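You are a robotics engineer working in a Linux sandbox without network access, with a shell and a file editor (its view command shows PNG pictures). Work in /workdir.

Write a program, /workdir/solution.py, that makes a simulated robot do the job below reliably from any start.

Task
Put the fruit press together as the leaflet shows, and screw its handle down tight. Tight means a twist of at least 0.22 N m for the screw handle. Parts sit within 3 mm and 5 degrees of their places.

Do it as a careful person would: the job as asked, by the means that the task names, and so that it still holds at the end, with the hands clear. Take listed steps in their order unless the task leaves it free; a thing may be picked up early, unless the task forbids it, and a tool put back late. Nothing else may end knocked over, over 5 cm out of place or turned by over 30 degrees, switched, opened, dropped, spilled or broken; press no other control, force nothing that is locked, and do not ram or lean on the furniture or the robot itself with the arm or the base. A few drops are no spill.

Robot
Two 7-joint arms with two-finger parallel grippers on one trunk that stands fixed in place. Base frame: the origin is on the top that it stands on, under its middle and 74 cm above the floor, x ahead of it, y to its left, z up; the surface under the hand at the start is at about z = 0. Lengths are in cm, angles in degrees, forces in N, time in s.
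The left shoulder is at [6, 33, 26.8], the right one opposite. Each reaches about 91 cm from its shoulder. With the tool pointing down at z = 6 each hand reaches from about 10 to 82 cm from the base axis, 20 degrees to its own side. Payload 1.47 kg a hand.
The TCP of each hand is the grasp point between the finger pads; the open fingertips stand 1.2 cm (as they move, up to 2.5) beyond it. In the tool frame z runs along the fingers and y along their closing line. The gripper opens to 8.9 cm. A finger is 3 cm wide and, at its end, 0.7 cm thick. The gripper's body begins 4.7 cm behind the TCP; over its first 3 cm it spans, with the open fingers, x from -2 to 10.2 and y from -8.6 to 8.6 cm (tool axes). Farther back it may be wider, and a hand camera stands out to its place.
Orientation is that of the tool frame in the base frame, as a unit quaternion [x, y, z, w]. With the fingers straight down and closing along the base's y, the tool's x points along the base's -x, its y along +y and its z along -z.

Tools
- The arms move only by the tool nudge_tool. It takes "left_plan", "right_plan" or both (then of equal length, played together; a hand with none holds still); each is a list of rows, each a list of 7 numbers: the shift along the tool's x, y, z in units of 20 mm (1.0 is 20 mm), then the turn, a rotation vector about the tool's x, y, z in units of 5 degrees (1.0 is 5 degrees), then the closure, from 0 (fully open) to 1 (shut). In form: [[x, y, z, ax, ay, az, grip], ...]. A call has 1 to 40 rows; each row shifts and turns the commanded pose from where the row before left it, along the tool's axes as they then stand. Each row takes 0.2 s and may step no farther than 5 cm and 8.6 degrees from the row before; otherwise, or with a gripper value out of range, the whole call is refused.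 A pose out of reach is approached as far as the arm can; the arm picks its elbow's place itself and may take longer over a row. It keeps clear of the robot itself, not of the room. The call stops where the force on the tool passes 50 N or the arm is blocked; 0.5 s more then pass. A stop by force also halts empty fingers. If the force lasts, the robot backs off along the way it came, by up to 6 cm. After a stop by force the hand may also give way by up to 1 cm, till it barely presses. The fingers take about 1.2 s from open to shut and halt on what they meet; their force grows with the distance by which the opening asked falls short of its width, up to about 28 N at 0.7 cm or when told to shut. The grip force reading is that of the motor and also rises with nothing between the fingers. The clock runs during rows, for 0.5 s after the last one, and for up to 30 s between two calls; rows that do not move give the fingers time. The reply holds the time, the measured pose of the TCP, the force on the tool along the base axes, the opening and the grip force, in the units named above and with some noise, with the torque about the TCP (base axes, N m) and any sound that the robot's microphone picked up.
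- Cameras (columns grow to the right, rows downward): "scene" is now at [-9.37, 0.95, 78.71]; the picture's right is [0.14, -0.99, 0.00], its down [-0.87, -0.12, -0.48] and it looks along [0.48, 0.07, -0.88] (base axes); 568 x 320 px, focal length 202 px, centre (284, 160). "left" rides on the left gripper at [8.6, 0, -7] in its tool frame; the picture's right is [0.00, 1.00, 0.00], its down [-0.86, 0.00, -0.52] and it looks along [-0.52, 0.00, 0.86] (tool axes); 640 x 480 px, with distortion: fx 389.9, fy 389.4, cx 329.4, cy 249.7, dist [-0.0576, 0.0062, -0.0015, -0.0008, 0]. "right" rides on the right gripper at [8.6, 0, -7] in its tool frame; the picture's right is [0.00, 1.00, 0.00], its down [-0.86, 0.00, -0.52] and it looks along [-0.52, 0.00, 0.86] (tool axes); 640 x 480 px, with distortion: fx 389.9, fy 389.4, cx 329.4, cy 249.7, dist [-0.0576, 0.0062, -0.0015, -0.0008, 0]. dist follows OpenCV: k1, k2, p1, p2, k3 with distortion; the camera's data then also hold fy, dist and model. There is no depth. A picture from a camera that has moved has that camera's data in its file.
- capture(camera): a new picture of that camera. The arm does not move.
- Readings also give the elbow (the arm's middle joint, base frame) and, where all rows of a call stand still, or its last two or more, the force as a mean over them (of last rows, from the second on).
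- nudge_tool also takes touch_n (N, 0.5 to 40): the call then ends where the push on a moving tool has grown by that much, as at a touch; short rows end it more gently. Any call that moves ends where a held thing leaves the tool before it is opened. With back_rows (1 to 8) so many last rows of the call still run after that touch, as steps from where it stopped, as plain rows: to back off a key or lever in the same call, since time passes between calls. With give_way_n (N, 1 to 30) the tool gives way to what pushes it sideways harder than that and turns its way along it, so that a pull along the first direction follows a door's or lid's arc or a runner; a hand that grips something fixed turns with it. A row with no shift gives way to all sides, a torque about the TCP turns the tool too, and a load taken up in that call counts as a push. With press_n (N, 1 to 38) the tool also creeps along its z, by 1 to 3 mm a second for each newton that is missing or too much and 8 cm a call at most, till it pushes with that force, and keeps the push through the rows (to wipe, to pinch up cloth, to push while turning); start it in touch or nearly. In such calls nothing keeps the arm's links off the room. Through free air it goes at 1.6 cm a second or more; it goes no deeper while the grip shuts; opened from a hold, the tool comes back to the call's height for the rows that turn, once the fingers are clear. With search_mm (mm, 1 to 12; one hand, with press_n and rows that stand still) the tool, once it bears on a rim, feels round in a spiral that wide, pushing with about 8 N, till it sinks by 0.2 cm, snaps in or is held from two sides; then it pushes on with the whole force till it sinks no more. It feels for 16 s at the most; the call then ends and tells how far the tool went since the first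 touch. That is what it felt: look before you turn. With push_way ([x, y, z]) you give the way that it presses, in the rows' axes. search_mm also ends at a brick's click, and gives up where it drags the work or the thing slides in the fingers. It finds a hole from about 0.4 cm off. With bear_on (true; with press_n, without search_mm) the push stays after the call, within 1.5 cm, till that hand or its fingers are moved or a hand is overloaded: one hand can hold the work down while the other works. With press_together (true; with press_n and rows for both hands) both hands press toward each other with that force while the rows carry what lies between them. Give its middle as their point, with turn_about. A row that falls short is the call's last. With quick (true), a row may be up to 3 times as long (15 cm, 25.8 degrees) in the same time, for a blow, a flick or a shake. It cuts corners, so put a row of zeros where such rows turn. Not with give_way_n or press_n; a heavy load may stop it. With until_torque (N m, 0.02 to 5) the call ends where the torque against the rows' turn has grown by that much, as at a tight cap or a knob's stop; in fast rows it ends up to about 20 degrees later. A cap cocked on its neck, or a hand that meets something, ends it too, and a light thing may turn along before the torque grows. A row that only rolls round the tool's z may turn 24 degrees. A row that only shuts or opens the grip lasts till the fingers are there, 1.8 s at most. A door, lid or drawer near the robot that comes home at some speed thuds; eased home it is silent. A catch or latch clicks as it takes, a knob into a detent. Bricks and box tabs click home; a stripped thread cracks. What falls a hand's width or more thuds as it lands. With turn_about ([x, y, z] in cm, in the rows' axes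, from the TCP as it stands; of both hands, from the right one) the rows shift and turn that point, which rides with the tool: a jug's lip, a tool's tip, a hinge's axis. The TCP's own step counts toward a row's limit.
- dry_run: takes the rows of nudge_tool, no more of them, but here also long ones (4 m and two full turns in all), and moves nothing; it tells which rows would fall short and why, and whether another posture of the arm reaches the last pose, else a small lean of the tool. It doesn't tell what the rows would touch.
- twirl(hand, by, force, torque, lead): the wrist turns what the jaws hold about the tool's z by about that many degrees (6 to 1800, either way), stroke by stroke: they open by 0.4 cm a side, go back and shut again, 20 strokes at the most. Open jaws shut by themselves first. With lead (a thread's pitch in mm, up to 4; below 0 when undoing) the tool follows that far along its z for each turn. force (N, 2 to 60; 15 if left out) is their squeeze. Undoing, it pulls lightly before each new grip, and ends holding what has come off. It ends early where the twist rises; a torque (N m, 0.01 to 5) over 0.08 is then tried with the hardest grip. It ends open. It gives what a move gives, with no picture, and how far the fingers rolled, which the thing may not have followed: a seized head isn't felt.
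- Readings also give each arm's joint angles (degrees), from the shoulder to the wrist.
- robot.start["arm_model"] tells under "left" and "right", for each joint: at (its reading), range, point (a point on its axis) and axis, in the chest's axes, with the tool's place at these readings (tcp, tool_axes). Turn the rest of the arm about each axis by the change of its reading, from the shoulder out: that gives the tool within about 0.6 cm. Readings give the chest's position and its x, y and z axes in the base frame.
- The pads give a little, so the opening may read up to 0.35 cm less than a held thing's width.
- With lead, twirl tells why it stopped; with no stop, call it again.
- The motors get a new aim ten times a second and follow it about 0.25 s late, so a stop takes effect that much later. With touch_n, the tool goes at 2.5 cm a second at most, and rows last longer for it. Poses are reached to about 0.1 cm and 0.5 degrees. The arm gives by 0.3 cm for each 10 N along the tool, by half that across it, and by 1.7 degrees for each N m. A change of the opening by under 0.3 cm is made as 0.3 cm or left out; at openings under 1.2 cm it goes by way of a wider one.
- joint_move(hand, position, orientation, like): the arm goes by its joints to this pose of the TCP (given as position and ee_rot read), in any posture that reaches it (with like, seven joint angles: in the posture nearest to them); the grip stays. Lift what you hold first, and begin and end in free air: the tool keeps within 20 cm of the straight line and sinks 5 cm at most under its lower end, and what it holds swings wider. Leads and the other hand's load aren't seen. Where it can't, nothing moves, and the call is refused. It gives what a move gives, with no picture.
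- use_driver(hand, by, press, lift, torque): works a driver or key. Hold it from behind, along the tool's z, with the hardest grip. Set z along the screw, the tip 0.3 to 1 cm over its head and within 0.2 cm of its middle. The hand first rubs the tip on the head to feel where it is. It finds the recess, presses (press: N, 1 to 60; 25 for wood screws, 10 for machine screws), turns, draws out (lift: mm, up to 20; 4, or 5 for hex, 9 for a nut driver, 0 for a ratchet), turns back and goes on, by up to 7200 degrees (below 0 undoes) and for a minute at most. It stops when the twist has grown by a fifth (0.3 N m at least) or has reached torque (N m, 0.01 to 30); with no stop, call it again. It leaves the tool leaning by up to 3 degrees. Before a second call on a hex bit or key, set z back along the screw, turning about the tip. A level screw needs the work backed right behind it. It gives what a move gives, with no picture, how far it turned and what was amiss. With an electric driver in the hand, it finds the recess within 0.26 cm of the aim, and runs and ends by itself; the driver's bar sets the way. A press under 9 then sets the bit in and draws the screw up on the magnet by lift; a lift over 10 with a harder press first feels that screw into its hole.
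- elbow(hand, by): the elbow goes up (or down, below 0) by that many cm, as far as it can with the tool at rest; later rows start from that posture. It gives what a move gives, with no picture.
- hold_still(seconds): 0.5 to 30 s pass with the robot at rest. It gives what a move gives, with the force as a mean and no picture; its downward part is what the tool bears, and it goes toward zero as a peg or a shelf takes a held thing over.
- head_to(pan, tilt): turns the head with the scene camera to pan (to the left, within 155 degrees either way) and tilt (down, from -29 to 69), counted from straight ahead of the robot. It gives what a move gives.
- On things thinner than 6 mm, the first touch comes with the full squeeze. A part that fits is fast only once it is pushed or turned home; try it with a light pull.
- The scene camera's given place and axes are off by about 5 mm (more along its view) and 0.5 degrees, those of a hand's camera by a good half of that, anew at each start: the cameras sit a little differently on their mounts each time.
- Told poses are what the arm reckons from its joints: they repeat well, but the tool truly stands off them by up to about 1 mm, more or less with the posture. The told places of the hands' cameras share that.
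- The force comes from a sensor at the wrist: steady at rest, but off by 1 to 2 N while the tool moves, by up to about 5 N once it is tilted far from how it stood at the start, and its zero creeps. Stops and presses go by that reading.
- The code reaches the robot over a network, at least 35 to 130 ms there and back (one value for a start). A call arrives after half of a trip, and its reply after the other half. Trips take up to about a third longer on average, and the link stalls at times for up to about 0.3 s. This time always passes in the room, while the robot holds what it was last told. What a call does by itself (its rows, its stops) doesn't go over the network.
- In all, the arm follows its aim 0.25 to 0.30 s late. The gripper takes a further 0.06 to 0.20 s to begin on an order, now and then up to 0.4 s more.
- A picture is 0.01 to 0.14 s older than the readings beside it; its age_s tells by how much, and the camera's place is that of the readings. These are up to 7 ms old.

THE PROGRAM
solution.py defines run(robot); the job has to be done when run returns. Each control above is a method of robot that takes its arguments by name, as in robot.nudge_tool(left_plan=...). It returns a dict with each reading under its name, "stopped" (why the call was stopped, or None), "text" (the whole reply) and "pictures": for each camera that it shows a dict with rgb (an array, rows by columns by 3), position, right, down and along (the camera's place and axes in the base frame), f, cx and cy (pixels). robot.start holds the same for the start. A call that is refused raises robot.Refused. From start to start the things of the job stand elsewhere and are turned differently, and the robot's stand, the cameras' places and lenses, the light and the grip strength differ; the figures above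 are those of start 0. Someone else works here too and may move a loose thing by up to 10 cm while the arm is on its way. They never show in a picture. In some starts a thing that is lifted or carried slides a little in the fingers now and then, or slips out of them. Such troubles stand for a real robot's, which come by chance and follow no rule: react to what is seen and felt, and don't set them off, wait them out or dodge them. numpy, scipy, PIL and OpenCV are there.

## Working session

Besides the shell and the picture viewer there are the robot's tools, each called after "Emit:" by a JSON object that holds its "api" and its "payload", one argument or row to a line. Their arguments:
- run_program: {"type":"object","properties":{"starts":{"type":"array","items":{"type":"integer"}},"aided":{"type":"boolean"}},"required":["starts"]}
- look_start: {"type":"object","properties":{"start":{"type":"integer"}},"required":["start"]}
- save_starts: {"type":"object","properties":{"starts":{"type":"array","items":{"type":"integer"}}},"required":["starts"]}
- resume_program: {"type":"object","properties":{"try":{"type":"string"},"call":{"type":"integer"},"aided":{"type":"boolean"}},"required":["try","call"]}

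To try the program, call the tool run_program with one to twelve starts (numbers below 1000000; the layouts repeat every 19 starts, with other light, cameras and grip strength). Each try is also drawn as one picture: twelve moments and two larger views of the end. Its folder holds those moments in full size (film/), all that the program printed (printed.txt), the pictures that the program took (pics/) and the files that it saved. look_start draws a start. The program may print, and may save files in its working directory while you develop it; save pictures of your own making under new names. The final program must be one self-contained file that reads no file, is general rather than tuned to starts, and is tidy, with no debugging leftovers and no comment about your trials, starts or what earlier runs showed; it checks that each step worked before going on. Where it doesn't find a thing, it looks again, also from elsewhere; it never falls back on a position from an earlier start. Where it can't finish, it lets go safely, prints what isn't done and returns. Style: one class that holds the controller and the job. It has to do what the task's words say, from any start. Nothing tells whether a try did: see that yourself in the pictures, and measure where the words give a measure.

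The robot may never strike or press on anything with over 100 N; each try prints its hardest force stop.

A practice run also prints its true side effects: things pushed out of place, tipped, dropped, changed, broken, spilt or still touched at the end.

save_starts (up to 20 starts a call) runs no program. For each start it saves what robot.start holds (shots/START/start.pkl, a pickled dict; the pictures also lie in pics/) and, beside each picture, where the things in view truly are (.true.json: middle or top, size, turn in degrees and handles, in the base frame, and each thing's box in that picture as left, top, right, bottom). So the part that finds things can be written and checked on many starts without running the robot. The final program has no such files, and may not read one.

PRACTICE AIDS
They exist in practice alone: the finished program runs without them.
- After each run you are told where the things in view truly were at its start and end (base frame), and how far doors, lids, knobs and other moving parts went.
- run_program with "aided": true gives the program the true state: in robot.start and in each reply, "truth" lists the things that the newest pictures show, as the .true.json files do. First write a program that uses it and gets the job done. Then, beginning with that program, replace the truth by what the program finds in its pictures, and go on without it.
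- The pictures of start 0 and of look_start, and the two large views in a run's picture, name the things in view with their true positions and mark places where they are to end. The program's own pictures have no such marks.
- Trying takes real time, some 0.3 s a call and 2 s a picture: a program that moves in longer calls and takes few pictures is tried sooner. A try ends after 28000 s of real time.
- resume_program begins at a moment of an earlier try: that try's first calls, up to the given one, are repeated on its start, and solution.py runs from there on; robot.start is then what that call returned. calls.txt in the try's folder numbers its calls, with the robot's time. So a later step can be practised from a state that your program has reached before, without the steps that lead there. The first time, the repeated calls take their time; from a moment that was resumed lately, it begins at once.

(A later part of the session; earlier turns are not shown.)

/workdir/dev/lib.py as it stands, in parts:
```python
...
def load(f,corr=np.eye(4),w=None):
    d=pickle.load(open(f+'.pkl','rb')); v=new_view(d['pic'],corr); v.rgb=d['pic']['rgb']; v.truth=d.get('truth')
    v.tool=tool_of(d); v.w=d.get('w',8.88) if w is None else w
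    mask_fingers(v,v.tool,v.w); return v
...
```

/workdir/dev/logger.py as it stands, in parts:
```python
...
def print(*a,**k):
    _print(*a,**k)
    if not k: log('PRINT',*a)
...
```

Emit:
{"api": "run_program", "payload": {
  "starts": [24,30,34,35,37,26,28,20],
  "aided": true
}}

```text
start 24: the program ran to its end; ended at 24 s after 21 calls; force stops 0; side effects: none; picture: runs/012_start24/film.png
truly, at the start (base frame, cm): fruit press base middle [21.4, 22.0, 8.2], turned -90.0 degrees; basket stave middle [29.9, 60.1, 5.8], turned -86.0 degrees; basket stave middle [30.3, 53.5, 5.8], turned -86.0 degrees; basket stave middle [30.8, 46.9, 5.8], turned -86.0 degrees; basket stave middle [31.2, 40.3, 5.8], turned -86.0 degrees; basket stave middle [34.9, 60.4, 5.8], turned -86.0 degrees; basket stave middle [35.3, 53.8, 5.8], turned -86.0 degrees; basket stave middle [35.8, 47.2, 5.8], turned -86.0 degrees; basket stave middle [36.2, 40.6, 5.8], turned -86.0 degrees; basket hoop middle [28.5, 4.0, 1.7], turned -13.0 degrees; sieve disc middle [19.2, 39.6, 2.0], turned -128.0 degrees; pressing plate middle [10.9, 53.4, 2.6], turned -56.0 degrees; spacer block middle [33.1, -13.0, 2.1], turned -90.0 degrees; spacer block middle [23.3, -13.2, 2.1], turned 134.0 degrees; thrust washer middle [16.1, -12.5, 1.9], turned -90.0 degrees; screw handle middle [16.1, 1.0, 2.0], turned -90.0 degrees
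truly, at the end (base frame, cm): fruit press base middle [21.4, 22.0, 8.2], turned -90.0 degrees; basket stave middle [29.9, 60.1, 5.8], turned -86.0 degrees; basket stave middle [30.3, 53.5, 5.8], turned -86.0 degrees; basket stave middle [30.8, 46.9, 5.8], turned -86.0 degrees; basket stave middle [31.2, 40.3, 5.8], turned -86.0 degrees; basket stave middle [34.9, 60.4, 5.8], turned -86.0 degrees; basket stave middle [35.3, 53.8, 5.8], turned -86.0 degrees; basket stave middle [35.8, 47.2, 5.8], turned -86.0 degrees; basket stave middle [36.2, 40.6, 5.8], turned -86.0 degrees; basket hoop middle [28.5, 4.0, 1.7], turned -13.0 degrees; sieve disc middle [19.2, 39.6, 2.0], turned -128.0 degrees; pressing plate middle [10.9, 53.4, 2.6], turned -56.0 degrees; spacer block middle [33.1, -13.0, 2.1], turned -90.0 degrees; spacer block middle [23.3, -13.2, 2.1], turned 134.0 degrees; thrust washer middle [16.1, -12.5, 1.9], turned -90.0 degrees; screw handle middle [16.1, 1.0, 2.0], turned -90.0 degrees
Not done: the right arm was held up on its way.

start 30: the program ran to its end; ended at 624 s after 410 calls; force stops 0; side effects: none; picture: runs/012_start30/film.png
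truly, at the start (base frame, cm): fruit press base middle [32.7, -2.7, 8.2], turned -92.0 degrees; basket stave middle [40.3, 36.0, 5.8], turned -85.0 degrees; basket stave middle [40.8, 29.4, 5.8], turned -85.0 degrees; basket stave middle [41.4, 22.8, 5.8], turned -85.0 degrees; basket stave middle [41.9, 16.2, 5.8], turned -85.0 degrees; basket stave middle [45.3, 36.4, 5.8], turned -85.0 degrees; basket stave middle [45.8, 29.8, 5.8], turned -85.0 degrees; basket stave middle [46.3, 23.2, 5.8], turned -85.0 degrees; basket stave middle [46.9, 16.6, 5.8], turned -85.0 degrees; basket hoop middle [40.8, -21.5, 1.7], turned -80.0 degrees; sieve disc middle [26.6, 17.7, 2.0], turned 172.0 degrees; pressing plate middle [20.0, 32.6, 2.5], turned -43.0 degrees; spacer block middle [43.1, -38.0, 2.1], turned -90.0 degrees; spacer block middle [32.7, -33.4, 2.1], turned 71.0 degrees; thrust washer middle [26.1, -37.5, 1.9], turned -90.0 degrees; screw handle middle [26.1, -24.0, 2.0], turned -90.0 degrees
truly, at the end (base frame, cm): fruit press base middle [32.7, -2.7, 8.2], turned -92.0 degrees; basket stave middle [33.4, -8.3, 7.6], turned 178.0 degrees; basket stave middle [29.4, -6.5, 7.6], turned 133.0 degrees; basket stave middle [33.8, 2.9, 7.6], turned 178.0 degrees; basket stave middle [28.0, -2.5, 7.6], turned -92.0 degrees; basket stave middle [37.7, 1.1, 7.6], turned -47.0 degrees; basket stave middle [29.8, 1.5, 7.6], turned -137.0 degrees; basket stave middle [37.4, -6.8, 7.6], turned -137.0 degrees; basket stave middle [39.2, -2.9, 7.6], turned -92.0 degrees; basket hoop middle [33.6, -2.6, 12.1], turned -92.0 degrees; pressing plate middle [33.6, -2.7, 7.0], turned -119.0 degrees; spacer block middle [33.6, -2.7, 12.9], turned -62.0 degrees; spacer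 block middle [33.7, -2.6, 10.3], turned 98.0 degrees; screw handle middle [33.6, -2.7, 16.0], turned -24.0 degrees; hoop board middle [34.6, -29.5, 0.8], turned -90.0 degrees; stave rack middle [36.1, 25.7, 1.3], turned -85.0 degrees
The press is put together and its handle is tight.

start 34: the program ran to its end; ended at 15 s after 14 calls; force stops 0; side effects: none; picture: runs/012_start34/film.png
truly, at the start (base frame, cm): fruit press base middle [27.3, 11.3, 8.2], turned -83.0 degrees; basket stave middle [34.6, 48.4, 5.8], turned -90.0 degrees; basket stave middle [34.6, 41.8, 5.8], turned -90.0 degrees; basket stave middle [34.6, 35.2, 5.8], turned -90.0 degrees; basket stave middle [34.6, 28.6, 5.8], turned -90.0 degrees; basket stave middle [39.6, 48.4, 5.8], turned -90.0 degrees; basket stave middle [39.6, 41.8, 5.8], turned -90.0 degrees; basket stave middle [39.6, 35.2, 5.8], turned -90.0 degrees; basket stave middle [39.6, 28.6, 5.8], turned -90.0 degrees; basket hoop middle [33.8, -9.9, 1.7], turned 92.0 degrees; sieve disc middle [20.2, 33.7, 2.0], turned 14.0 degrees; pressing plate middle [22.0, 54.8, 2.5], turned -105.0 degrees; spacer block middle [38.5, -24.2, 2.1], turned 12.0 degrees; spacer block middle [27.6, -22.7, 2.1], turned -20.0 degrees; thrust washer middle [21.1, -22.5, 1.9], turned -90.0 degrees; screw handle middle [21.1, -9.0, 2.0], turned -90.0 degrees
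truly, at the end (base frame, cm): fruit press base middle [27.3, 11.3, 8.2], turned -83.0 degrees; basket stave middle [34.6, 48.4, 5.8], turned -90.0 degrees; basket stave middle [34.6, 41.8, 5.8], turned -90.0 degrees; basket stave middle [34.6, 35.2, 5.8], turned -90.0 degrees; basket stave middle [34.6, 28.6, 5.8], turned -90.0 degrees; basket stave middle [39.6, 48.4, 5.8], turned -90.0 degrees; basket stave middle [39.6, 41.8, 5.8], turned -90.0 degrees; basket stave middle [39.6, 35.2, 5.8], turned -90.0 degrees; basket stave middle [39.6, 28.6, 5.8], turned -90.0 degrees; basket hoop middle [33.8, -9.9, 1.7], turned 92.0 degrees; sieve disc middle [20.2, 33.7, 2.0], turned 14.0 degrees; pressing plate middle [22.0, 54.8, 2.5], turned -105.0 degrees; spacer block middle [38.5, -24.2, 2.1], turned 12.0 degrees; spacer block middle [27.6, -22.7, 2.1], turned -20.0 degrees; thrust washer middle [21.1, -22.5, 1.9], turned -90.0 degrees; screw handle middle [21.1, -9.0, 2.0], turned -90.0 degrees
Not done: the right arm was held up on its way.

start 35: the program ran to its end; ended at 21 s after 19 calls; force stops 1, the hardest at 56 N; side effects: none; picture: runs/012_start35/film.png
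truly, at the start (base frame, cm): fruit press base middle [33.1, 11.5, 8.2], turned -85.0 degrees; basket stave middle [39.6, 48.4, 5.8], turned -90.0 degrees; basket stave middle [39.6, 41.8, 5.8], turned -90.0 degrees; basket stave middle [39.6, 35.2, 5.8], turned -90.0 degrees; basket stave middle [39.6, 28.6, 5.8], turned -90.0 degrees; basket stave middle [44.6, 48.4, 5.8], turned -90.0 degrees; basket stave middle [44.6, 41.8, 5.8], turned -90.0 degrees; basket stave middle [44.6, 35.2, 5.8], turned -90.0 degrees; basket stave middle [44.6, 28.6, 5.8], turned -90.0 degrees; basket hoop middle [39.4, -9.0, 1.7], turned -90.0 degrees; sieve disc middle [20.4, 30.9, 1.8], turned -34.0 degrees; pressing plate middle [28.2, 48.3, 2.8], turned 56.0 degrees; spacer block middle [43.1, -23.0, 2.1], turned -90.0 degrees; spacer block middle [34.8, -23.0, 2.1], turned -90.0 degrees; thrust washer middle [26.1, -22.5, 1.9], turned -90.0 degrees; screw handle middle [26.1, -9.0, 2.0], turned -90.0 degrees
truly, at the end (base frame, cm): fruit press base middle [33.1, 11.5, 8.2], turned -85.0 degrees; basket stave middle [39.6, 48.4, 5.8], turned -90.0 degrees; basket stave middle [39.6, 41.8, 5.8], turned -90.0 degrees; basket stave middle [39.6, 35.2, 5.8], turned -90.0 degrees; basket stave middle [39.6, 28.6, 5.8], turned -90.0 degrees; basket stave middle [44.6, 48.4, 5.8], turned -90.0 degrees; basket stave middle [44.6, 41.8, 5.8], turned -90.0 degrees; basket stave middle [44.6, 35.2, 5.8], turned -90.0 degrees; basket stave middle [44.6, 28.6, 5.8], turned -90.0 degrees; basket hoop middle [39.4, -9.0, 1.7], turned -90.0 degrees; sieve disc middle [20.4, 30.9, 1.8], turned -34.0 degrees; pressing plate middle [28.2, 48.3, 2.8], turned 56.0 degrees; spacer block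 middle [43.1, -23.0, 2.1], turned -90.0 degrees; spacer block middle [34.8, -23.0, 2.1], turned -90.0 degrees; thrust washer middle [26.1, -22.5, 1.9], turned -90.0 degrees; screw handle middle [26.1, -9.0, 2.0], turned -90.0 degrees
Not done: the right arm was held up on its way.

start 37: the program ran to its end; ended at 426 s after 453 calls; force stops 0; side effects: none; picture: runs/012_start37/film.png
truly, at the start (base frame, cm): fruit press base middle [28.2, 1.3, 8.2], turned -88.0 degrees; basket stave middle [34.6, 38.4, 5.8], turned -90.0 degrees; basket stave middle [34.6, 31.8, 5.8], turned -90.0 degrees; basket stave middle [34.6, 25.2, 5.8], turned -90.0 degrees; basket stave middle [34.6, 18.6, 5.8], turned -90.0 degrees; basket stave middle [39.6, 38.4, 5.8], turned -90.0 degrees; basket stave middle [39.6, 31.8, 5.8], turned -90.0 degrees; basket stave middle [39.6, 25.2, 5.8], turned -90.0 degrees; basket stave middle [39.6, 18.6, 5.8], turned -90.0 degrees; basket hoop middle [34.7, -18.8, 1.7], turned -90.0 degrees; sieve disc middle [17.6, 21.5, 2.0], turned -135.0 degrees; pressing plate middle [17.8, 37.0, 2.8], turned -106.0 degrees; spacer block middle [38.4, -32.9, 2.1], turned -90.0 degrees; spacer block middle [31.1, -30.6, 2.1], turned -58.0 degrees; thrust washer middle [21.4, -32.3, 1.9], turned -90.0 degrees; screw handle middle [21.4, -18.8, 2.0], turned -90.0 degrees
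truly, at the end (base frame, cm): fruit press base middle [28.2, 1.3, 8.2], turned -88.0 degrees; basket stave middle [28.9, 7.0, 7.6], turned -178.0 degrees; basket stave middle [32.9, 5.5, 7.6], turned 137.0 degrees; basket stave middle [33.2, -2.5, 7.6], turned -133.0 degrees; basket stave middle [29.3, -4.2, 7.6], turned -178.0 degrees; basket stave middle [34.7, 1.5, 7.6], turned -88.0 degrees; basket stave middle [25.0, 5.2, 7.6], turned -133.0 degrees; basket stave middle [25.3, -2.7, 7.6], turned 137.0 degrees; basket stave middle [23.5, 1.2, 7.6], turned -88.0 degrees; basket hoop middle [29.1, 1.5, 12.1], turned -88.0 degrees; pressing plate middle [29.1, 1.5, 7.0], turned -126.0 degrees; spacer block middle [29.1, 1.4, 10.3], turned -59.0 degrees; spacer block middle [29.1, 1.5, 12.9], turned -26.0 degrees; thrust washer middle [21.4, -32.3, 1.9], turned -90.0 degrees; screw handle middle [21.4, -18.8, 2.0], turned -90.0 degrees; stave rack middle [29.6, 28.5, 1.3], turned -90.0 degrees
Trying again, since the washer is out of reach.
Trying again, since the washer is out of reach.
Trying again, since the washer is out of reach.
Trying again, since the washer is out of reach.
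Trying again, since the washer is out of reach.
Trying again, since the washer is out of reach.
Not done: the washer couldn't be fitted.

start 26: the program ran to its end; ended at 634 s after 376 calls; force stops 0; side effects: none; picture: runs/012_start26/film.png
truly, at the start (base frame, cm): fruit press base middle [32.7, 10.1, 8.2], turned -91.0 degrees; basket stave middle [42.4, 51.4, 5.8], turned -94.0 degrees; basket stave middle [41.9, 44.8, 5.8], turned -94.0 degrees; basket stave middle [41.4, 38.2, 5.8], turned -94.0 degrees; basket stave middle [40.9, 31.7, 5.8], turned -94.0 degrees; basket stave middle [47.4, 51.0, 5.8], turned -94.0 degrees; basket stave middle [46.9, 44.4, 5.8], turned -94.0 degrees; basket stave middle [46.4, 37.9, 5.8], turned -94.0 degrees; basket stave middle [45.9, 31.3, 5.8], turned -94.0 degrees; basket hoop middle [39.4, -9.0, 1.7], turned -90.0 degrees; sieve disc middle [35.7, 45.1, 2.0], turned 175.0 degrees; pressing plate middle [23.7, 52.7, 2.7], turned -174.0 degrees; spacer block middle [41.8, -22.0, 2.1], turned 16.0 degrees; spacer block middle [34.8, -23.0, 2.1], turned -90.0 degrees; thrust washer middle [26.1, -22.5, 1.9], turned -90.0 degrees; screw handle middle [26.1, -9.0, 2.0], turned -90.0 degrees
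truly, at the end (base frame, cm): fruit press base middle [32.7, 10.1, 8.2], turned -91.0 degrees; basket stave middle [29.5, 6.2, 7.6], turned 134.0 degrees; basket stave middle [28.0, 10.2, 7.6], turned -91.0 degrees; basket stave middle [29.7, 14.1, 7.6], turned -136.0 degrees; basket stave middle [39.2, 9.9, 7.6], turned -92.0 degrees; basket stave middle [33.8, 15.7, 7.6], turned 179.0 degrees; basket stave middle [37.7, 14.0, 7.6], turned -46.0 degrees; basket stave middle [33.5, 4.5, 7.6], turned 179.0 degrees; basket stave middle [37.4, 6.0, 7.6], turned -136.0 degrees; basket hoop middle [33.6, 10.1, 12.1], turned -91.0 degrees; pressing plate middle [33.5, 10.0, 7.0], turned 113.0 degrees; spacer block middle [33.5, 10.0, 12.9], turned 44.0 degrees; spacer block middle [33.5, 10.1, 10.3], turned -92.0 degrees; screw handle middle [33.6, 10.1, 16.0], turned -23.0 degrees; stave rack middle [36.7, 41.9, 1.3], turned -94.0 degrees; hoop board middle [34.6, -14.5, 0.8], turned -90.0 degrees
The press is put together and its handle is tight.

start 28: the program ran to its end; ended at 666 s after 383 calls; force stops 0; side effects: none; picture: runs/012_start28/film.png
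truly, at the start (base frame, cm): fruit press base middle [31.5, -4.7, 8.2], turned -91.0 degrees; basket stave middle [41.6, 33.7, 5.8], turned -91.0 degrees; basket stave middle [41.4, 27.1, 5.8], turned -91.0 degrees; basket stave middle [41.2, 20.5, 5.8], turned -91.0 degrees; basket stave middle [41.1, 13.9, 5.8], turned -91.0 degrees; basket stave middle [46.6, 33.6, 5.8], turned -91.0 degrees; basket stave middle [46.4, 27.0, 5.8], turned -91.0 degrees; basket stave middle [46.2, 20.4, 5.8], turned -91.0 degrees; basket stave middle [46.1, 13.8, 5.8], turned -91.0 degrees; basket hoop middle [41.5, -24.1, 1.7], turned 100.0 degrees; sieve disc middle [34.1, 12.7, 2.0], turned -179.0 degrees; pressing plate middle [25.0, 30.4, 2.8], turned -8.0 degrees; spacer block middle [43.1, -38.0, 2.1], turned -90.0 degrees; spacer block middle [34.8, -38.0, 2.1], turned -90.0 degrees; thrust washer middle [28.5, -39.4, 1.7], turned -73.0 degrees; screw handle middle [26.1, -24.0, 2.0], turned -90.0 degrees
truly, at the end (base frame, cm): fruit press base middle [31.5, -4.7, 8.2], turned -91.0 degrees; basket stave middle [32.3, -10.3, 7.6], turned 180.0 degrees; basket stave middle [28.4, -8.6, 7.6], turned 134.0 degrees; basket stave middle [36.3, -8.7, 7.6], turned -135.0 degrees; basket stave middle [38.0, -4.8, 7.6], turned -91.0 degrees; basket stave middle [26.8, -4.7, 7.6], turned -91.0 degrees; basket stave middle [36.4, -0.8, 7.6], turned 135.0 degrees; basket stave middle [28.5, -0.7, 7.6], turned -135.0 degrees; basket stave middle [32.5, 0.9, 7.6], turned 179.0 degrees; basket hoop middle [32.3, -4.6, 12.1], turned 90.0 degrees; pressing plate middle [32.3, -4.7, 7.0], turned -82.0 degrees; spacer block middle [32.3, -4.6, 12.9], turned -80.0 degrees; spacer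 block middle [32.3, -4.6, 10.3], turned -1.0 degrees; screw handle middle [32.4, -4.7, 16.0], turned -23.0 degrees; hoop board middle [34.6, -29.5, 0.8], turned -90.0 degrees; stave rack middle [36.3, 24.0, 1.3], turned -91.0 degrees
The press is put together and its handle is tight.

start 20: the program ran to its end; ended at 16 s after 14 calls; force stops 0; side effects: none; picture: runs/012_start20/film.png
truly, at the start (base frame, cm): fruit press base middle [26.6, 11.0, 8.2], turned -88.0 degrees; basket stave middle [34.6, 48.4, 5.8], turned -90.0 degrees; basket stave middle [34.6, 41.8, 5.8], turned -90.0 degrees; basket stave middle [34.6, 35.2, 5.8], turned -90.0 degrees; basket stave middle [34.6, 28.6, 5.8], turned -90.0 degrees; basket stave middle [39.6, 48.4, 5.8], turned -90.0 degrees; basket stave middle [39.6, 41.8, 5.8], turned -90.0 degrees; basket stave middle [39.6, 35.2, 5.8], turned -90.0 degrees; basket stave middle [39.6, 28.6, 5.8], turned -90.0 degrees; basket hoop middle [34.4, -9.0, 1.7], turned -90.0 degrees; sieve disc middle [21.0, 26.6, 2.0], turned 89.0 degrees; pressing plate middle [19.3, 43.0, 2.8], turned 70.0 degrees; spacer block middle [38.1, -23.0, 2.1], turned -90.0 degrees; spacer block middle [29.8, -23.0, 2.1], turned -90.0 degrees; thrust washer middle [21.3, -24.2, 1.9], turned 11.0 degrees; screw handle middle [21.1, -9.0, 2.0], turned -90.0 degrees
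truly, at the end (base frame, cm): fruit press base middle [26.6, 11.0, 8.2], turned -88.0 degrees; basket stave middle [34.6, 48.4, 5.8], turned -90.0 degrees; basket stave middle [34.6, 41.8, 5.8], turned -90.0 degrees; basket stave middle [34.6, 35.2, 5.8], turned -90.0 degrees; basket stave middle [34.6, 28.6, 5.8], turned -90.0 degrees; basket stave middle [39.6, 48.4, 5.8], turned -90.0 degrees; basket stave middle [39.6, 41.8, 5.8], turned -90.0 degrees; basket stave middle [39.6, 35.2, 5.8], turned -90.0 degrees; basket stave middle [39.6, 28.6, 5.8], turned -90.0 degrees; basket hoop middle [34.4, -9.0, 1.7], turned -90.0 degrees; sieve disc middle [21.0, 26.6, 2.0], turned 89.0 degrees; pressing plate middle [19.3, 43.0, 2.8], turned 70.0 degrees; spacer block middle [38.1, -23.0, 2.1], turned -90.0 degrees; spacer block middle [29.8, -23.0, 2.1], turned -90.0 degrees; thrust washer middle [21.3, -24.2, 1.9], turned 11.0 degrees; screw handle middle [21.1, -9.0, 2.0], turned -90.0 degrees
Not done: the right arm was held up on its way.
```

```bash
cd /workdir; for s in 24 34 35 20; do echo == $s; tail -n 7 runs/012_start$s/log.txt | sed -E 's/ +/ /g' | cut -c1-290; done
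```

```text
== 24
[4 9] r 13 [31.97, -33.99, 29.93] F [-0.1, -0.2, 0.1] Mz 0.0 w 8.88 J [20, -46, -15, 142, -11, 84, -107]
[8 12] r 16 [15.98, 18.68, 27.56] F [-0.1, -0.3, 0.3] Mz 0.0 w 8.88 J [60, 10, 22, 98, -5, 72, -126]
[11 16] r 6 [26.57, 12.58, 24.43] F [-0.2, -0.1, 0.2] Mz -0.05 w 8.88 J [46, 19, 16, 90, 7, 87, -142]
[12 19] fit calibrate base 0.90 [-0.07 -0.1 -0.16] [0.14 0.17 0.01]
[20 19] r 14 [31.48, 25.81, 24.38] F [-5.6, -9.6, -0.4] Mz 0.54 w 8.88 J [58, 22, 5, 90, 17, 54, -61]
[20 24] PRINT Not done: the right arm was held up on its way.
[21 24] END stave 5.8 t0; stave 5.8 t0; stave 5.8 t0; stave 5.8 t0; stave 5.8 t0; stave 5.8 t0; stave 5.8 t0; stave 5.8 t0; hoop 1.7 t0; disc 2.0 t0; plate 2.6 t8; block 2.1 t0; block 2.1 t0; washe 1.9 t0; handl 2.0 t0;
== 34
[4 3] r 10 [31.94, -34.0, 30.03] F [-0.1, -0.2, 0.1] Mz 0.0 w 8.88 J [14, -45, -11, 141, -8, 83, -111]
[7 5] r 16 [32.6, 13.19, 28.16] F [0.2, 0.1, 0.0] Mz 0.01 w 8.88 J [48, 30, 8, 68, 11, 102, -142]
[10 10] r 5 [30.61, 2.12, 24.46] F [0.0, 0.0, 0.0] Mz -0.01 w 8.88 J [43, 4, 6, 108, 11, 84, -147]
[11 12] fit calibrate base 0.90 [ 0. -0.05 -0.37] [ 0.19 0.01 -0.05]
[13 12] r 7 [26.31, 21.29, 24.35] F [2.1, -15.4, -0.4] Mz -0.37 w 8.88 J [55, 31, 12, 73, 11, 87, -130]
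[13 15] PRINT Not done: the right arm was held up on its way.
[14 15] END stave 5.8 t0; stave 5.8 t0; stave 5.8 t0; stave 5.8 t0; stave 5.8 t0; stave 5.8 t0; stave 5.8 t0; stave 5.8 t0; hoop 1.7 t0; disc 2.0 t0; plate 2.5 t7; block 2.1 t0; block 2.1 t0; washe 1.9 t0; handl 2.0 t0;
== 35
[10 10] r 5 [35.17, 1.6, 24.41] F [0.0, 0.4, -0.2] Mz 0.01 w 8.89 J [41, 9, 3, 102, 11, 86, -147]
[11 13] fit calibrate base 0.93 [-0.12 -0.01 0.06] [0.08 0.2 0.04]
[13 13] r 8 [32.36, 21.44, 24.44] F [-0.2, -0.2, -0.4] Mz -0.03 w 8.89 J [54, 41, 8, 56, 11, 96, -128]
[14 16] fit calibrate base 0.88 [0.08 0.08 0.05] [-0.05 0.07 0. ]
[18 16] r 22 [34.12, 21.52, 24.05] F [0.1, -1.0, -0.2] Mz -0.03 w 8.89 J [74, 30, -13, 74, 2, 77, -20] stops so far: 1, the hardest at 56 N
[18 21] PRINT Not done: the right arm was held up on its way.
[19 21] END stave 5.8 t0; stave 5.8 t0; stave 5.8 t0; stave 5.8 t0; stave 5.8 t0; stave 5.8 t0; stave 5.8 t0; stave 5.8 t0; hoop 1.7 t0; disc 1.8 t9; plate 2.8 t0; block 2.1 t0; block 2.1 t0; washe 1.9 t0; handl 2.0 t0;
== 20
[4 3] r 10 [31.93, -34.01, 30.01] F [-0.3, 0.0, 0.5] Mz 0.0 w 8.89 J [16, -46, -13, 141, -9, 83, -109]
[7 6] r 16 [30.48, 12.29, 28.25] F [-0.2, -0.1, 0.3] Mz -0.02 w 8.89 J [50, 25, 6, 75, 12, 100, -143]
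[10 10] r 5 [29.79, 1.26, 24.43] F [-0.3, 0.1, -0.2] Mz 0.0 w 8.89 J [45, 2, 4, 110, 11, 84, -148]
[11 13] fit calibrate base 0.91 [-0.05 0.02 0.34] [-0.06 0.17 0.01]
[13 13] r 8 [25.35, 20.45, 24.45] F [-0.3, -13.7, -0.3] Mz -0.36 w 8.89 J [57, 28, 9, 77, 12, 85, -131]
[13 16] PRINT Not done: the right arm was held up on its way.
[14 16] END stave 5.8 t0; stave 5.8 t0; stave 5.8 t0; stave 5.8 t0; stave 5.8 t0; stave 5.8 t0; stave 5.8 t0; stave 5.8 t0; hoop 1.7 t0; disc 2.0 t0; plate 2.8 t0; block 2.1 t0; block 2.1 t0; washe 1.9 t0; handl 2.0 t0;
```

View /workdir/runs/012_start35/film.png

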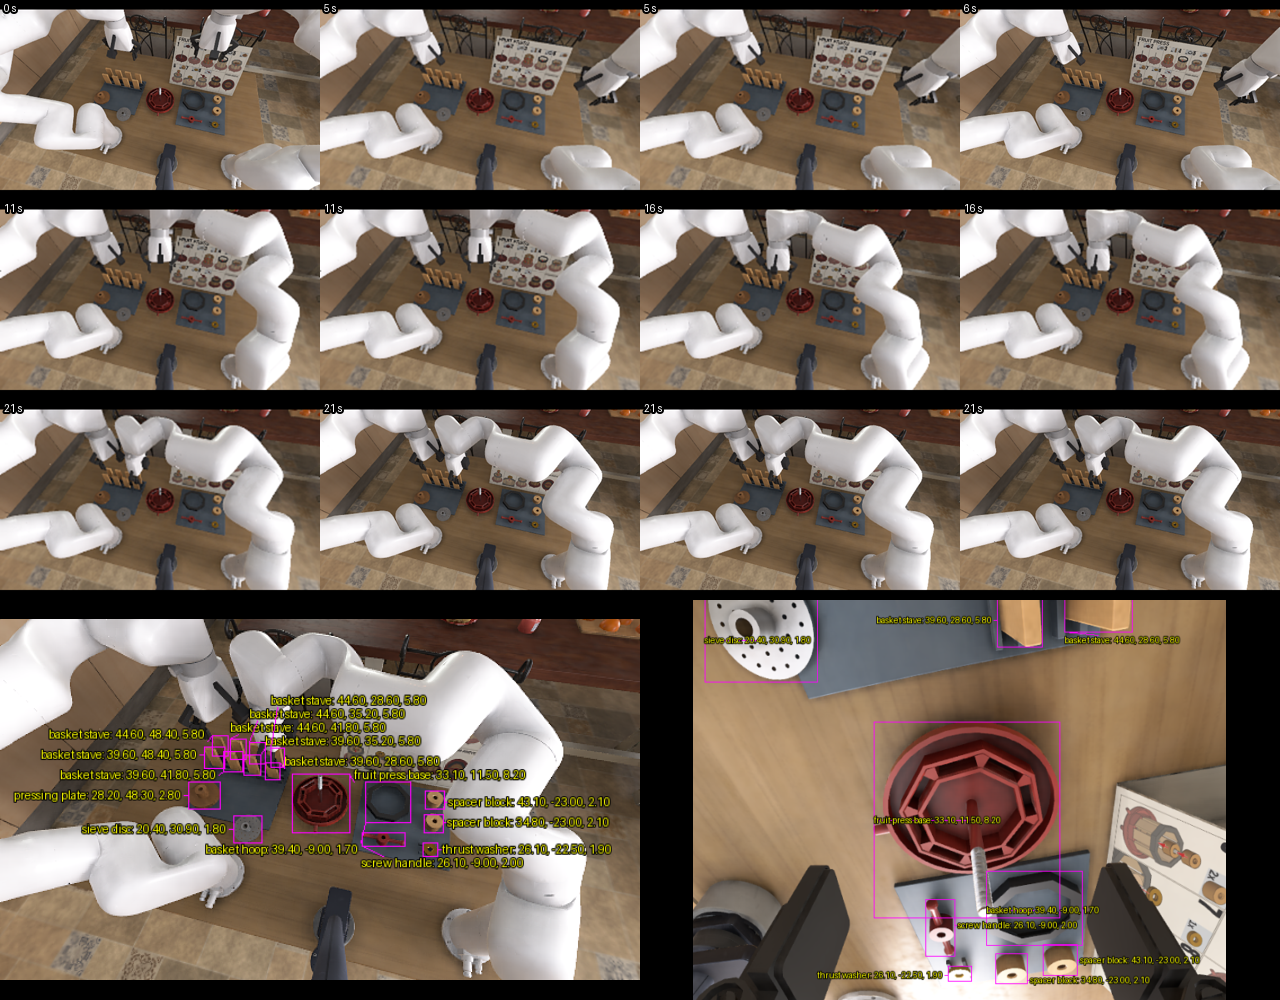

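```bash
cd /workdir && grep -h -E "GRASP (sieve|press|washer|handle|spacer|hoop)" runs/012_start{30,37,26,28}/log.txt | sed -E 's/ +/ /g' | cut -c1-120; cat dev/kin.py | head -40; for s in 30 37 26 28; do echo $s; grep -c search_mm runs/012_start$s/log.txt;  grep -E "SEATED.*False|PRINT" runs/012_start$s/log.txt | head -3; done
```

```text
[44 63] GRASP sieve disc [26.53 17.78 0.83] h0.0 t0.1 wound 67 lean 0 dry 16
[181 263] GRASP hoop [ 40.81 -21.54 0.83] h9.8 t0.1 wound 47 lean 0 dry 35
[236 286] GRASP pressing plate [20.13 32.62 0.67] h3.1 t6.4 wound 127 lean 15 dry 75
[253 320] GRASP spacer block [ 32.71 -33.4 0.94] h-0.0 t0.1 wound 74 lean 0 dry 78
[268 344] GRASP spacer block [ 43.08 -38.02 0.87] h0.0 t0.1 wound 67 lean 0 dry 80
[283 367] GRASP washer [ 26.1 -37.61 1.32] h0.0 t0.0 wound 77 lean 0 dry 82
[298 387] GRASP handle [ 26.12 -24.02 0.87] h90.0 t0.1 wound 114 lean 0 dry 84
[66 65] GRASP sieve disc [17.68 21.57 0.97] h-0.0 t0.0 wound 72 lean 15 dry 38
[206 287] GRASP hoop [ 34.77 -18.86 0.9 ] h44.7 t0.3 wound 67 lean 0 dry 58
[254 311] GRASP pressing plate [17.84 37.04 0.82] h-0.0 t0.0 wound 39 lean 15 dry 91
[273 347] GRASP spacer block [ 38.41 -32.85 0.85] h-0.0 t0.0 wound 60 lean 0 dry 94
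[288 372] GRASP spacer block [ 31.13 -30.63 0.85] h0.0 t0.1 wound 65 lean 0 dry 96
[46 63] GRASP sieve disc [35.82 45.15 0.69] h-0.0 t0.0 wound 23 lean 0 dry 18
[183 264] GRASP hoop [39.27 -8.95 0.81] h0.1 t0.1 wound 79 lean 0 dry 37
[201 290] GRASP pressing plate [24.1 52.67 0.65] h-0.3 t9.0 wound 71 lean 0 dry 40
[218 320] GRASP spacer block [ 34.71 -22.94 0.73] h0.0 t0.1 wound 49 lean 0 dry 43
[233 344] GRASP spacer block [ 41.7 -21.93 0.75] h0.0 t0.0 wound 77 lean 0 dry 45
[248 368] GRASP washer [ 25.99 -22.48 1.35] h-0.0 t0.0 wound 73 lean 0 dry 47
[263 388] GRASP handle [25.97 -8.92 0.67] h90.2 t0.1 wound 140 lean 0 dry 49
[44 64] GRASP sieve disc [34.15 12.59 0.77] h-0.0 t0.0 wound 66 lean 0 dry 16
[183 273] GRASP hoop [ 41.48 -24.14 0.84] h10.5 t0.0 wound 54 lean 0 dry 35
[200 297] GRASP pressing plate [24.99 30.35 0.76] h-0.0 t0.0 wound 68 lean 0 dry 38
[224 341] GRASP spacer block [ 43.14 -38.04 0.75] h-0.0 t0.0 wound 37 lean 0 dry 41
[227 344] GRASP spacer block [ 34.83 -38.03 0.75] h0.0 t0.0 wound 125 lean 0 dry 42
[245 375] GRASP spacer block [ 43.06 -30.37 0.77] h0.0 t0.0 wound 64 lean 0 dry 45
[260 398] GRASP washer [ 28.52 -39.53 0.83] h-0.0 t0.0 wound 74 lean 0 dry 47
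[263 402] GRASP washer [ 28.39 -39.45 1.37] h-0.0 t17.9 wound 136 lean 0 dry 48
[278 425] GRASP handle [ 26.1 -24.01 0.7 ] h90.0 t0.1 wound 114 lean 0 dry 50
import numpy as np, pickle
from scipy.spatial.transform import Rotation as Rot
np.set_printoptions(precision=2, suppress=True, linewidth=200)
class Arm:
    def __init__(s,m,chest=(0,0,26.8)):
        s.at=np.array(m['at']); s.rng=np.array(m['range']); s.P=np.array(m['point'])+chest; s.A=np.array(m['axis']); s.A/=np.linalg.norm(s.A,axis=1)[:,None]
        s.tcp=np.array(m['tcp'])+chest; s.R=np.array(m['tool_axes']).T
    def fk(s,q):
        R=np.eye(3); t=np.zeros(3); P=[];A=[]
        for i in range(7):
            P.append(R@s.P[i]+t); A.append(R@s.A[i])
            Ri=Rot.from_rotvec(s.A[i]*np.radians(q[i]-s.at[i])).as_matrix()
            t=t+R@(s.P[i]-Ri@s.P[i]); R=R@Ri
        return R@s.tcp+t,R@s.R,np.array(P),np.array(A)
if __name__=='__main__':
    s=pickle.load(open('shots/0/start.pkl','rb'))
    for h in ('left','right'):
        a=Arm(s['arm_model'][h])
        print(a.fk([0]*7))
    a=Arm(s['arm_model']['left'])
    for q in ([12.0, -61.1, -7.1, 171.1, -5.5, 75.3, -169.5],[39.4, -58.5, -30.1, 172.8, -22.0, 72.7, -146.7]):
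        p,R,P,A=a.fk(q); print(p,P,np.linalg.norm(P[4]-P[0]))
    for j4 in range(100,182,10):
        p,R,P,A=a.fk([0,0,0,j4,0,0,0]); print(j4,np.linalg.norm(P[4]-P[0]))
30
0
[409 624] PRINT The press is put together and its handle is tight.
37
0
[325 396] PRINT Trying again, since the washer is out of reach.
[350 402] PRINT Trying again, since the washer is out of reach.
[375 406] PRINT Trying again, since the washer is out of reach.
26
0
[375 634] PRINT The press is put together and its handle is tight.
28
0
[382 666] PRINT The press is put together and its handle is tight.
```

```bash
cd /workdir && for s in 30 37 26 28; do echo == $s; grep -E "fit see_load" runs/012_start$s/log.txt | sed -E 's/ +/ /g; s/\[ /[/g; s/ fit see_load//' | awk '{printf "%s | ", $0} NR%2==0{print ""}' | cut -c1-170; echo; done
```

```text
== 30
[53 81] sieve disc 0.75 [-0.02 -0. -0.1 ] [-0.06 -0.06 -0. ] | [68 104] stave 0.97 [0.06 -0.01 -0.1 ] [-0.04 -0.43 -0.02] | 
[83 125] stave 0.96 [0.03 -0.01 -0.18] [0.21 -0.64 -0. ] | [98 146] stave 0.93 [-0.03 -0.02 -0.04] [0.1 -0.37 -0.15] | 
[113 168] stave 0.88 [0.04 -0.01 -0.02] [0.12 -0.48 -0.03] | [128 189] stave 0.83 [-0.2 -0.01 0.16] [0.35 1.1 -0.01] | 
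[143 208] stave 0.98 [0.04 -0. -0.01] [0.23 -0.39 -0.01] | [158 231] stave 0.91 [0. -0.03 -0.05] [0.17 -0.24 0.31] | 
[173 253] stave 0.92 [-0. -0.01 -0.1 ] [0.4 -0.25 -0.01] | [190 276] hoop 0.77 [-0.05 0.01 -0. ] [-0.15 0.26 0.03] | 
[245 305] pressing plate 0.83 [-0.08 -0. 0.08] [0.04 0.18 -0.02] | [262 334] spacer block 0.84 [-0.01 -0.01 -0. ] [0.11 0.29 -0. ] | 
[277 359] spacer block 0.86 [0.02 -0.01 -0. ] [0. 0.18 -0. ] | [292 381] washer 0.84 [-0.05 -0.01 0.15] [0.04 -0.08 0. ] | 
[307 401] handle 0.81 [-0. -0.01 -0.03] [0.17 0.08 -0.42] | 

== 37
[75 86] sieve disc 0.80 [0.05 0.02 -0.1 ] [0.04 0.3 0.03] | [90 111] stave 0.97 [0.03 0.01 -0.02] [0.06 -0.06 0.03] | 
[105 132] stave 0.82 [0.06 0.02 -0.09] [-0.06 -0.23 0.07] | [120 154] stave 0.94 [-0.04 -0.01 -0.05] [0.03 -0.08 -0. ] | 
[135 177] stave 0.94 [-0.2 -0. -0.04] [-0.2 1.08 0.17] | [150 199] stave 0.87 [0.08 0.03 -0.1 ] [0.19 -0.11 -0.16] | 
[165 219] stave 0.89 [-0.03 0.03 -0.12] [-0. -0.23 0.12] | [180 242] stave 0.66 [-0.04 -0. -0.08] [0.37 -0.2 -0. ] | 
[198 275] stave 0.90 [0.01 0.01 -0.08] [-0.11 -0.39 -0.02] | [215 300] hoop 0.80 [0.02 -0.02 0.04] [0.03 0.31 -0.04] | 
[263 329] pressing plate 0.94 [0.22 0.02 0.05] [0.39 -12.04 0.3 ] | [265 332] pressing plate 0.83 [0.01 -0. -0.01] [0.07 -0.25 0.07] | 
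[282 362] spacer block 0.75 [-0.01 -0.04 0.08] [-0.02 0.3 0. ] | [297 388] spacer block 0.79 [0.04 -0.04 0.01] [0.08 -0.06 0. ] | 

== 26
[55 79] sieve disc 0.74 [0.01 0.03 0.04] [-0.03 0.07 0. ] | [70 103] stave 0.90 [-0.09 0.01 0.12] [0.23 0.79 0.04] | 
[85 124] stave 0.88 [-0.16 0.02 0.16] [-0.02 0.96 0.18] | [100 143] stave 0.79 [-0.11 0.04 0.1 ] [0.44 0.73 -0.31] | 
[115 165] stave 0.87 [-0.12 0.04 0.1 ] [0.41 0.77 0.06] | [130 187] stave 0.97 [-0.13 0. 0.12] [0.28 1.19 0.18] | 
[145 209] stave 0.87 [0.1 0.01 -0.06] [0.29 -0.06 0.05] | [160 230] stave 0.91 [-0.11 0.03 0.18] [0.28 0.79 -0.16] | 
[175 253] stave 0.88 [-0.06 0.02 0.11] [0.41 0.91 -0.01] | [192 277] hoop 0.79 [-0.01 0.07 -0.01] [0.12 0.08 -0.02] | 
[210 305] pressing plate 0.86 [-0.02 0.03 0.04] [-0.11 0.2 0. ] | [227 334] spacer block 0.85 [-0.02 0.05 0.02] [0.08 0.05 -0. ] | 
[242 360] spacer block 0.77 [-0.02 0.06 0.02] [0.1 0.11 -0. ] | [257 382] washer 0.78 [-0.03 0.06 0.11] [0.09 0.03 -0. ] | 
[272 402] handle 0.80 [-0.02 0.05 -0. ] [-0.08 -0.05 -0.08] | 

== 28
[53 80] sieve disc 0.72 [-0.04 -0.08 -0.03] [0.13 0.3 -0. ] | [68 104] stave 0.89 [-0.37 -0.07 0.08] [-0.15 0.49 -0.03] | 
[83 125] stave 0.87 [-0.3 -0.08 0.08] [-0.08 0.54 0.14] | [98 147] stave 0.92 [-0.14 -0.09 -0.02] [-0.12 -0.6 -0.13] | 
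[113 170] stave 0.87 [-0. -0.07 0.03] [0.19 -0.25 -0.22] | [128 191] stave 0.94 [-0.1 -0.08 0. ] [0.26 -0.45 0.3 ] | 
[143 213] stave 0.89 [-0.14 -0.08 -0.11] [0.24 -0.66 0.28] | [158 236] stave 0.87 [-0.11 -0.08 -0.06] [0.21 -0.43 -0.17] | 
[175 262] stave 0.79 [-0.3 -0.07 0.09] [-0.21 0.97 0.17] | [192 286] hoop 0.78 [-0.15 -0.03 -0.03] [-0.04 0.02 0.08] | 
[209 312] pressing plate 0.76 [-0.05 -0.08 -0.09] [0.18 -0.09 0. ] | [216 325] pressing plate 0.74 [-0.01 -0. 0. ] [-0. -0.03 -0. ] | 
[236 361] spacer block 0.83 [-0. -0.02 -0.01] [0.05 0.34 -0. ] | [254 390] spacer block 0.70 [-0.04 -0.02 0.04] [0. -0.07 0. ] | 
[272 418] washer 0.92 [-0.19 -0.02 0.16] [0.11 0.04 -0. ] | [287 440] handle 0.83 [-0.09 -0.02 0.06] [0.02 0.22 -0.26] | 
```

```bash
cd /workdir && awk '{n=substr($1,2)+0} n>=208&&n<=232' runs/012_start28/log.txt | grep -v LOAD | sed -E 's/ +/ /g; s/J \[[^]]*\]//' | cut -c1-170; python3 - <<'E'
import pickle
s=pickle.load(open('/workdir/shots/0/start.pkl','rb'))
print(s['arm_model']['left']['range'])
E
grep -E "fit see_handle" runs/012_start28/log.txt | sed -E 's/ +/ /g' | cut -c1-100; tail -n 14 runs/012_start28/log.txt | sed -E 's/ +/ /g; s/J \[[^]]*\]//' | cut -c1-150
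```

```text
[208 306] l 15 [32.28, -4.7, 22.59] F [0.0, -0.5, -1.0] Mz 0.0 w 3.32 
[209 312] fit see_load pressing plate 0.76 [-0.05 -0.08 -0.09] [ 0.18 -0.09 0. ]
[210 312] l 1 [32.18, -4.65, 21.82] F [0.1, -0.4, -1.0] Mz 0.0 w 3.32 
[211 313] l 34 {'touch_n': 4} [32.28, -4.69, 18.38] F [1.0, -0.7, -1.4] Mz 0.0 w 3.32  stopped in row 14 (left hand): the force on the tool changed by as much as was aske
[212 316] l 3 {'press_n': 9} [32.28, -4.68, 17.27] F [2.7, -0.6, -0.1] Mz 0.01 w 3.32 
[213 318] l 19 {'touch_n': 6} [32.26, -4.7, 13.75] F [1.1, -0.5, 0.4] Mz 0.0 w 3.32  stopped in row 14 (left hand): the force on the tool changed by as much as was asked;
[214 321] l 9 [32.16, -4.73, 22.39] F [-0.1, -0.2, -1.2] Mz 0.0 w 3.32 
[215 324] l 1 [32.28, -4.73, 22.48] F [0.0, -0.3, -1.3] Mz 0.0 w 3.32 
[216 325] fit see_load pressing plate 0.74 [-0.01 -0. 0. ] [-0. -0.03 -0. ]
[217 325] l 1 [32.33, -4.76, 21.73] F [0.1, -0.3, -1.1] Mz 0.0 w 3.32 
[218 327] l 34 {'touch_n': 4} [32.3, -4.72, 11.68] F [0.1, 0.2, 0.2] Mz -0.01 w 3.32  stopped in row 34 (left hand): the force on the tool changed by as much as was asked
[219 334] l 1 [32.29, -4.72, 11.68] F [-0.3, -0.3, -0.3] Mz 0.0 w 4.37 
[220 336] l 3 [32.18, -4.7, 15.64] F [-0.3, -0.5, -0.3] Mz 0.0 w 4.37 
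[221 337] fit is_seated pressing plate 0.67 [-0.02 -0.04 -0.01] [-0.16 0.05 0. ]
[221 337] SEATED pressing plate True
[223 337] l 13 [32.0, 33.98, 30.1] F [-0.2, -0.3, -0.4] Mz 0.0 w 8.88 
[224 341] GRASP spacer block [ 43.14 -38.04 0.75] h-0.0 t0.0 wound 37 lean 0 dry 41
[225 341] r 9 [43.01, -38.02, 9.14] F [0.1, 0.3, 0.0] Mz 0.0 w 6.8 
[226 344] fit approach spacer block 0.00 [0. 0. 0.] [0. 0. 0.]
[227 344] GRASP spacer block [ 34.83 -38.03 0.75] h0.0 t0.0 wound 125 lean 0 dry 42
[228 344] r 20 [34.69, -38.03, 9.11] F [0.2, 0.1, 0.2] Mz 0.0 w 6.8 
[229 349] fit approach spacer block 0.97 [-0.05 0.03 0.06] [-0.05 -0.01 -0. ]
[230 349] r 1 [34.7, -38.03, 6.46] F [0.3, 0.5, 0.0] Mz 0.0 w 6.8 
[231 351] r 6 {'touch_n': 8} [34.72, -38.0, 4.2] F [0.2, 0.1, 0.2] Mz 0.0 w 6.8 
[232 353] r 1 [34.7, -37.99, 4.18] F [0.0, 0.4, 0.5] Mz 0.0 w 4.64 
[[-175.0, 175.0], [-116.0, 118.0], [-175.0, 175.0], [-3.0, 181.0], [-175.0, 175.0], [-95.0, 178.0], [-175.0, 175.0]]
[294 447] fit see_handle handle 0.86 [0.03 0.03 0.08] [-0.09 0.15 -0.29]
[301 466] fit see_handle handle 0.82 [-0.01 0.03 -0.11] [0.1 0.05 0.24]
[308 483] fit see_handle handle 0.80 [-0.01 0.03 -0.08] [-0.03 0.05 0.06]
[315 500] fit see_handle handle 0.85 [-0. 0.03 -0.1 ] [0.03 0.09 0.32]
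[322 518] fit see_handle handle 0.83 [ 0. 0.02 -0.09] [0.09 0.07 0.14]
[329 536] fit see_handle handle 0.80 [-0. 0.04 -0.09] [ 0.02 0.06 -0.36]
[336 554] fit see_handle handle 0.80 [-0. 0.02 -0.07] [0.05 0.05 0.07]
[343 572] fit see_handle handle 0.82 [-0.01 0.03 -0.1 ] [0.03 0.07 0.08]
[350 589] fit see_handle handle 0.79 [-0.01 0.03 -0.09] [-0.01 0.06 0.08]
[357 607] fit see_handle handle 0.79 [-0. 0.02 -0.08] [-0. 0.05 -0.22]
[364 625] fit see_handle handle 0.81 [ 0.01 0.02 -0.08] [ 0.03 0.05 -0.08]
[371 642] fit see_handle handle 0.79 [ 0.01 0.04 -0.1 ] [0.02 0.09 0.54]
[380 661] fit see_handle handle 0.75 [ 0. 0.01 -0.06] [-0.08 -0.03 16.35]
[370 637] r 23 [32.33, -4.77, 21.83] F [-0.2, -0.1, 0.4] Mz 0.0 w 4.96 
[371 642] fit see_handle handle 0.79 [ 0.01 0.04 -0.1 ] [0.02 0.09 0.54]
[372 642] r 5 [32.35, -4.78, 17.81] F [-0.2, 0.1, 0.6] Mz 0.0 w 4.96 
[373 644] r 1 [32.41, -4.73, 17.81] F [3.4, 3.0, 0.5] Mz -0.01 w 3.4 
[374 646] r 26 {'press_n': 3, 'until_torque': 0.2} [32.42, -4.73, 17.69] F [0.9, 0.4, 1.0] Mz -0.3 w 3.28  stopped in row 26 (right hand): the torque 
[375 652] r 1 [32.4, -4.71, 17.69] F [0.1, 0.3, 0.8] Mz 0.23 w 3.28 
[376 653] r 1 [32.38, -4.7, 17.69] F [-0.8, 0.5, 0.9] Mz 0.38 w 3.28 
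[377 654] r 1 [32.38, -4.7, 17.68] F [-0.5, 0.2, 0.5] Mz -0.01 w 4.07 
[378 655] r 3 [32.4, -4.75, 21.72] F [-0.6, -0.2, 0.8] Mz -0.01 w 4.03 
[379 656] r 23 [32.36, -4.71, 21.91] F [-0.2, 0.1, 0.7] Mz -0.01 w 4.96 
[380 661] fit see_handle handle 0.75 [ 0. 0.01 -0.06] [-0.08 -0.03 16.35]
[382 661] r 11 [31.87, -36.83, 29.97] F [-0.4, 0.1, 0.6] Mz 0.0 w 8.88 
[382 666] PRINT The press is put together and its handle is tight.
[383 666] END stave 7.6 t0; stave 7.6 t0; stave 7.6 t0; stave 7.6 t0; stave 7.6 t0; stave 7.6 t0; stave 7.6 t0; stave 7.6 t0; hoop 12.1 t0; plate 7.0 
```

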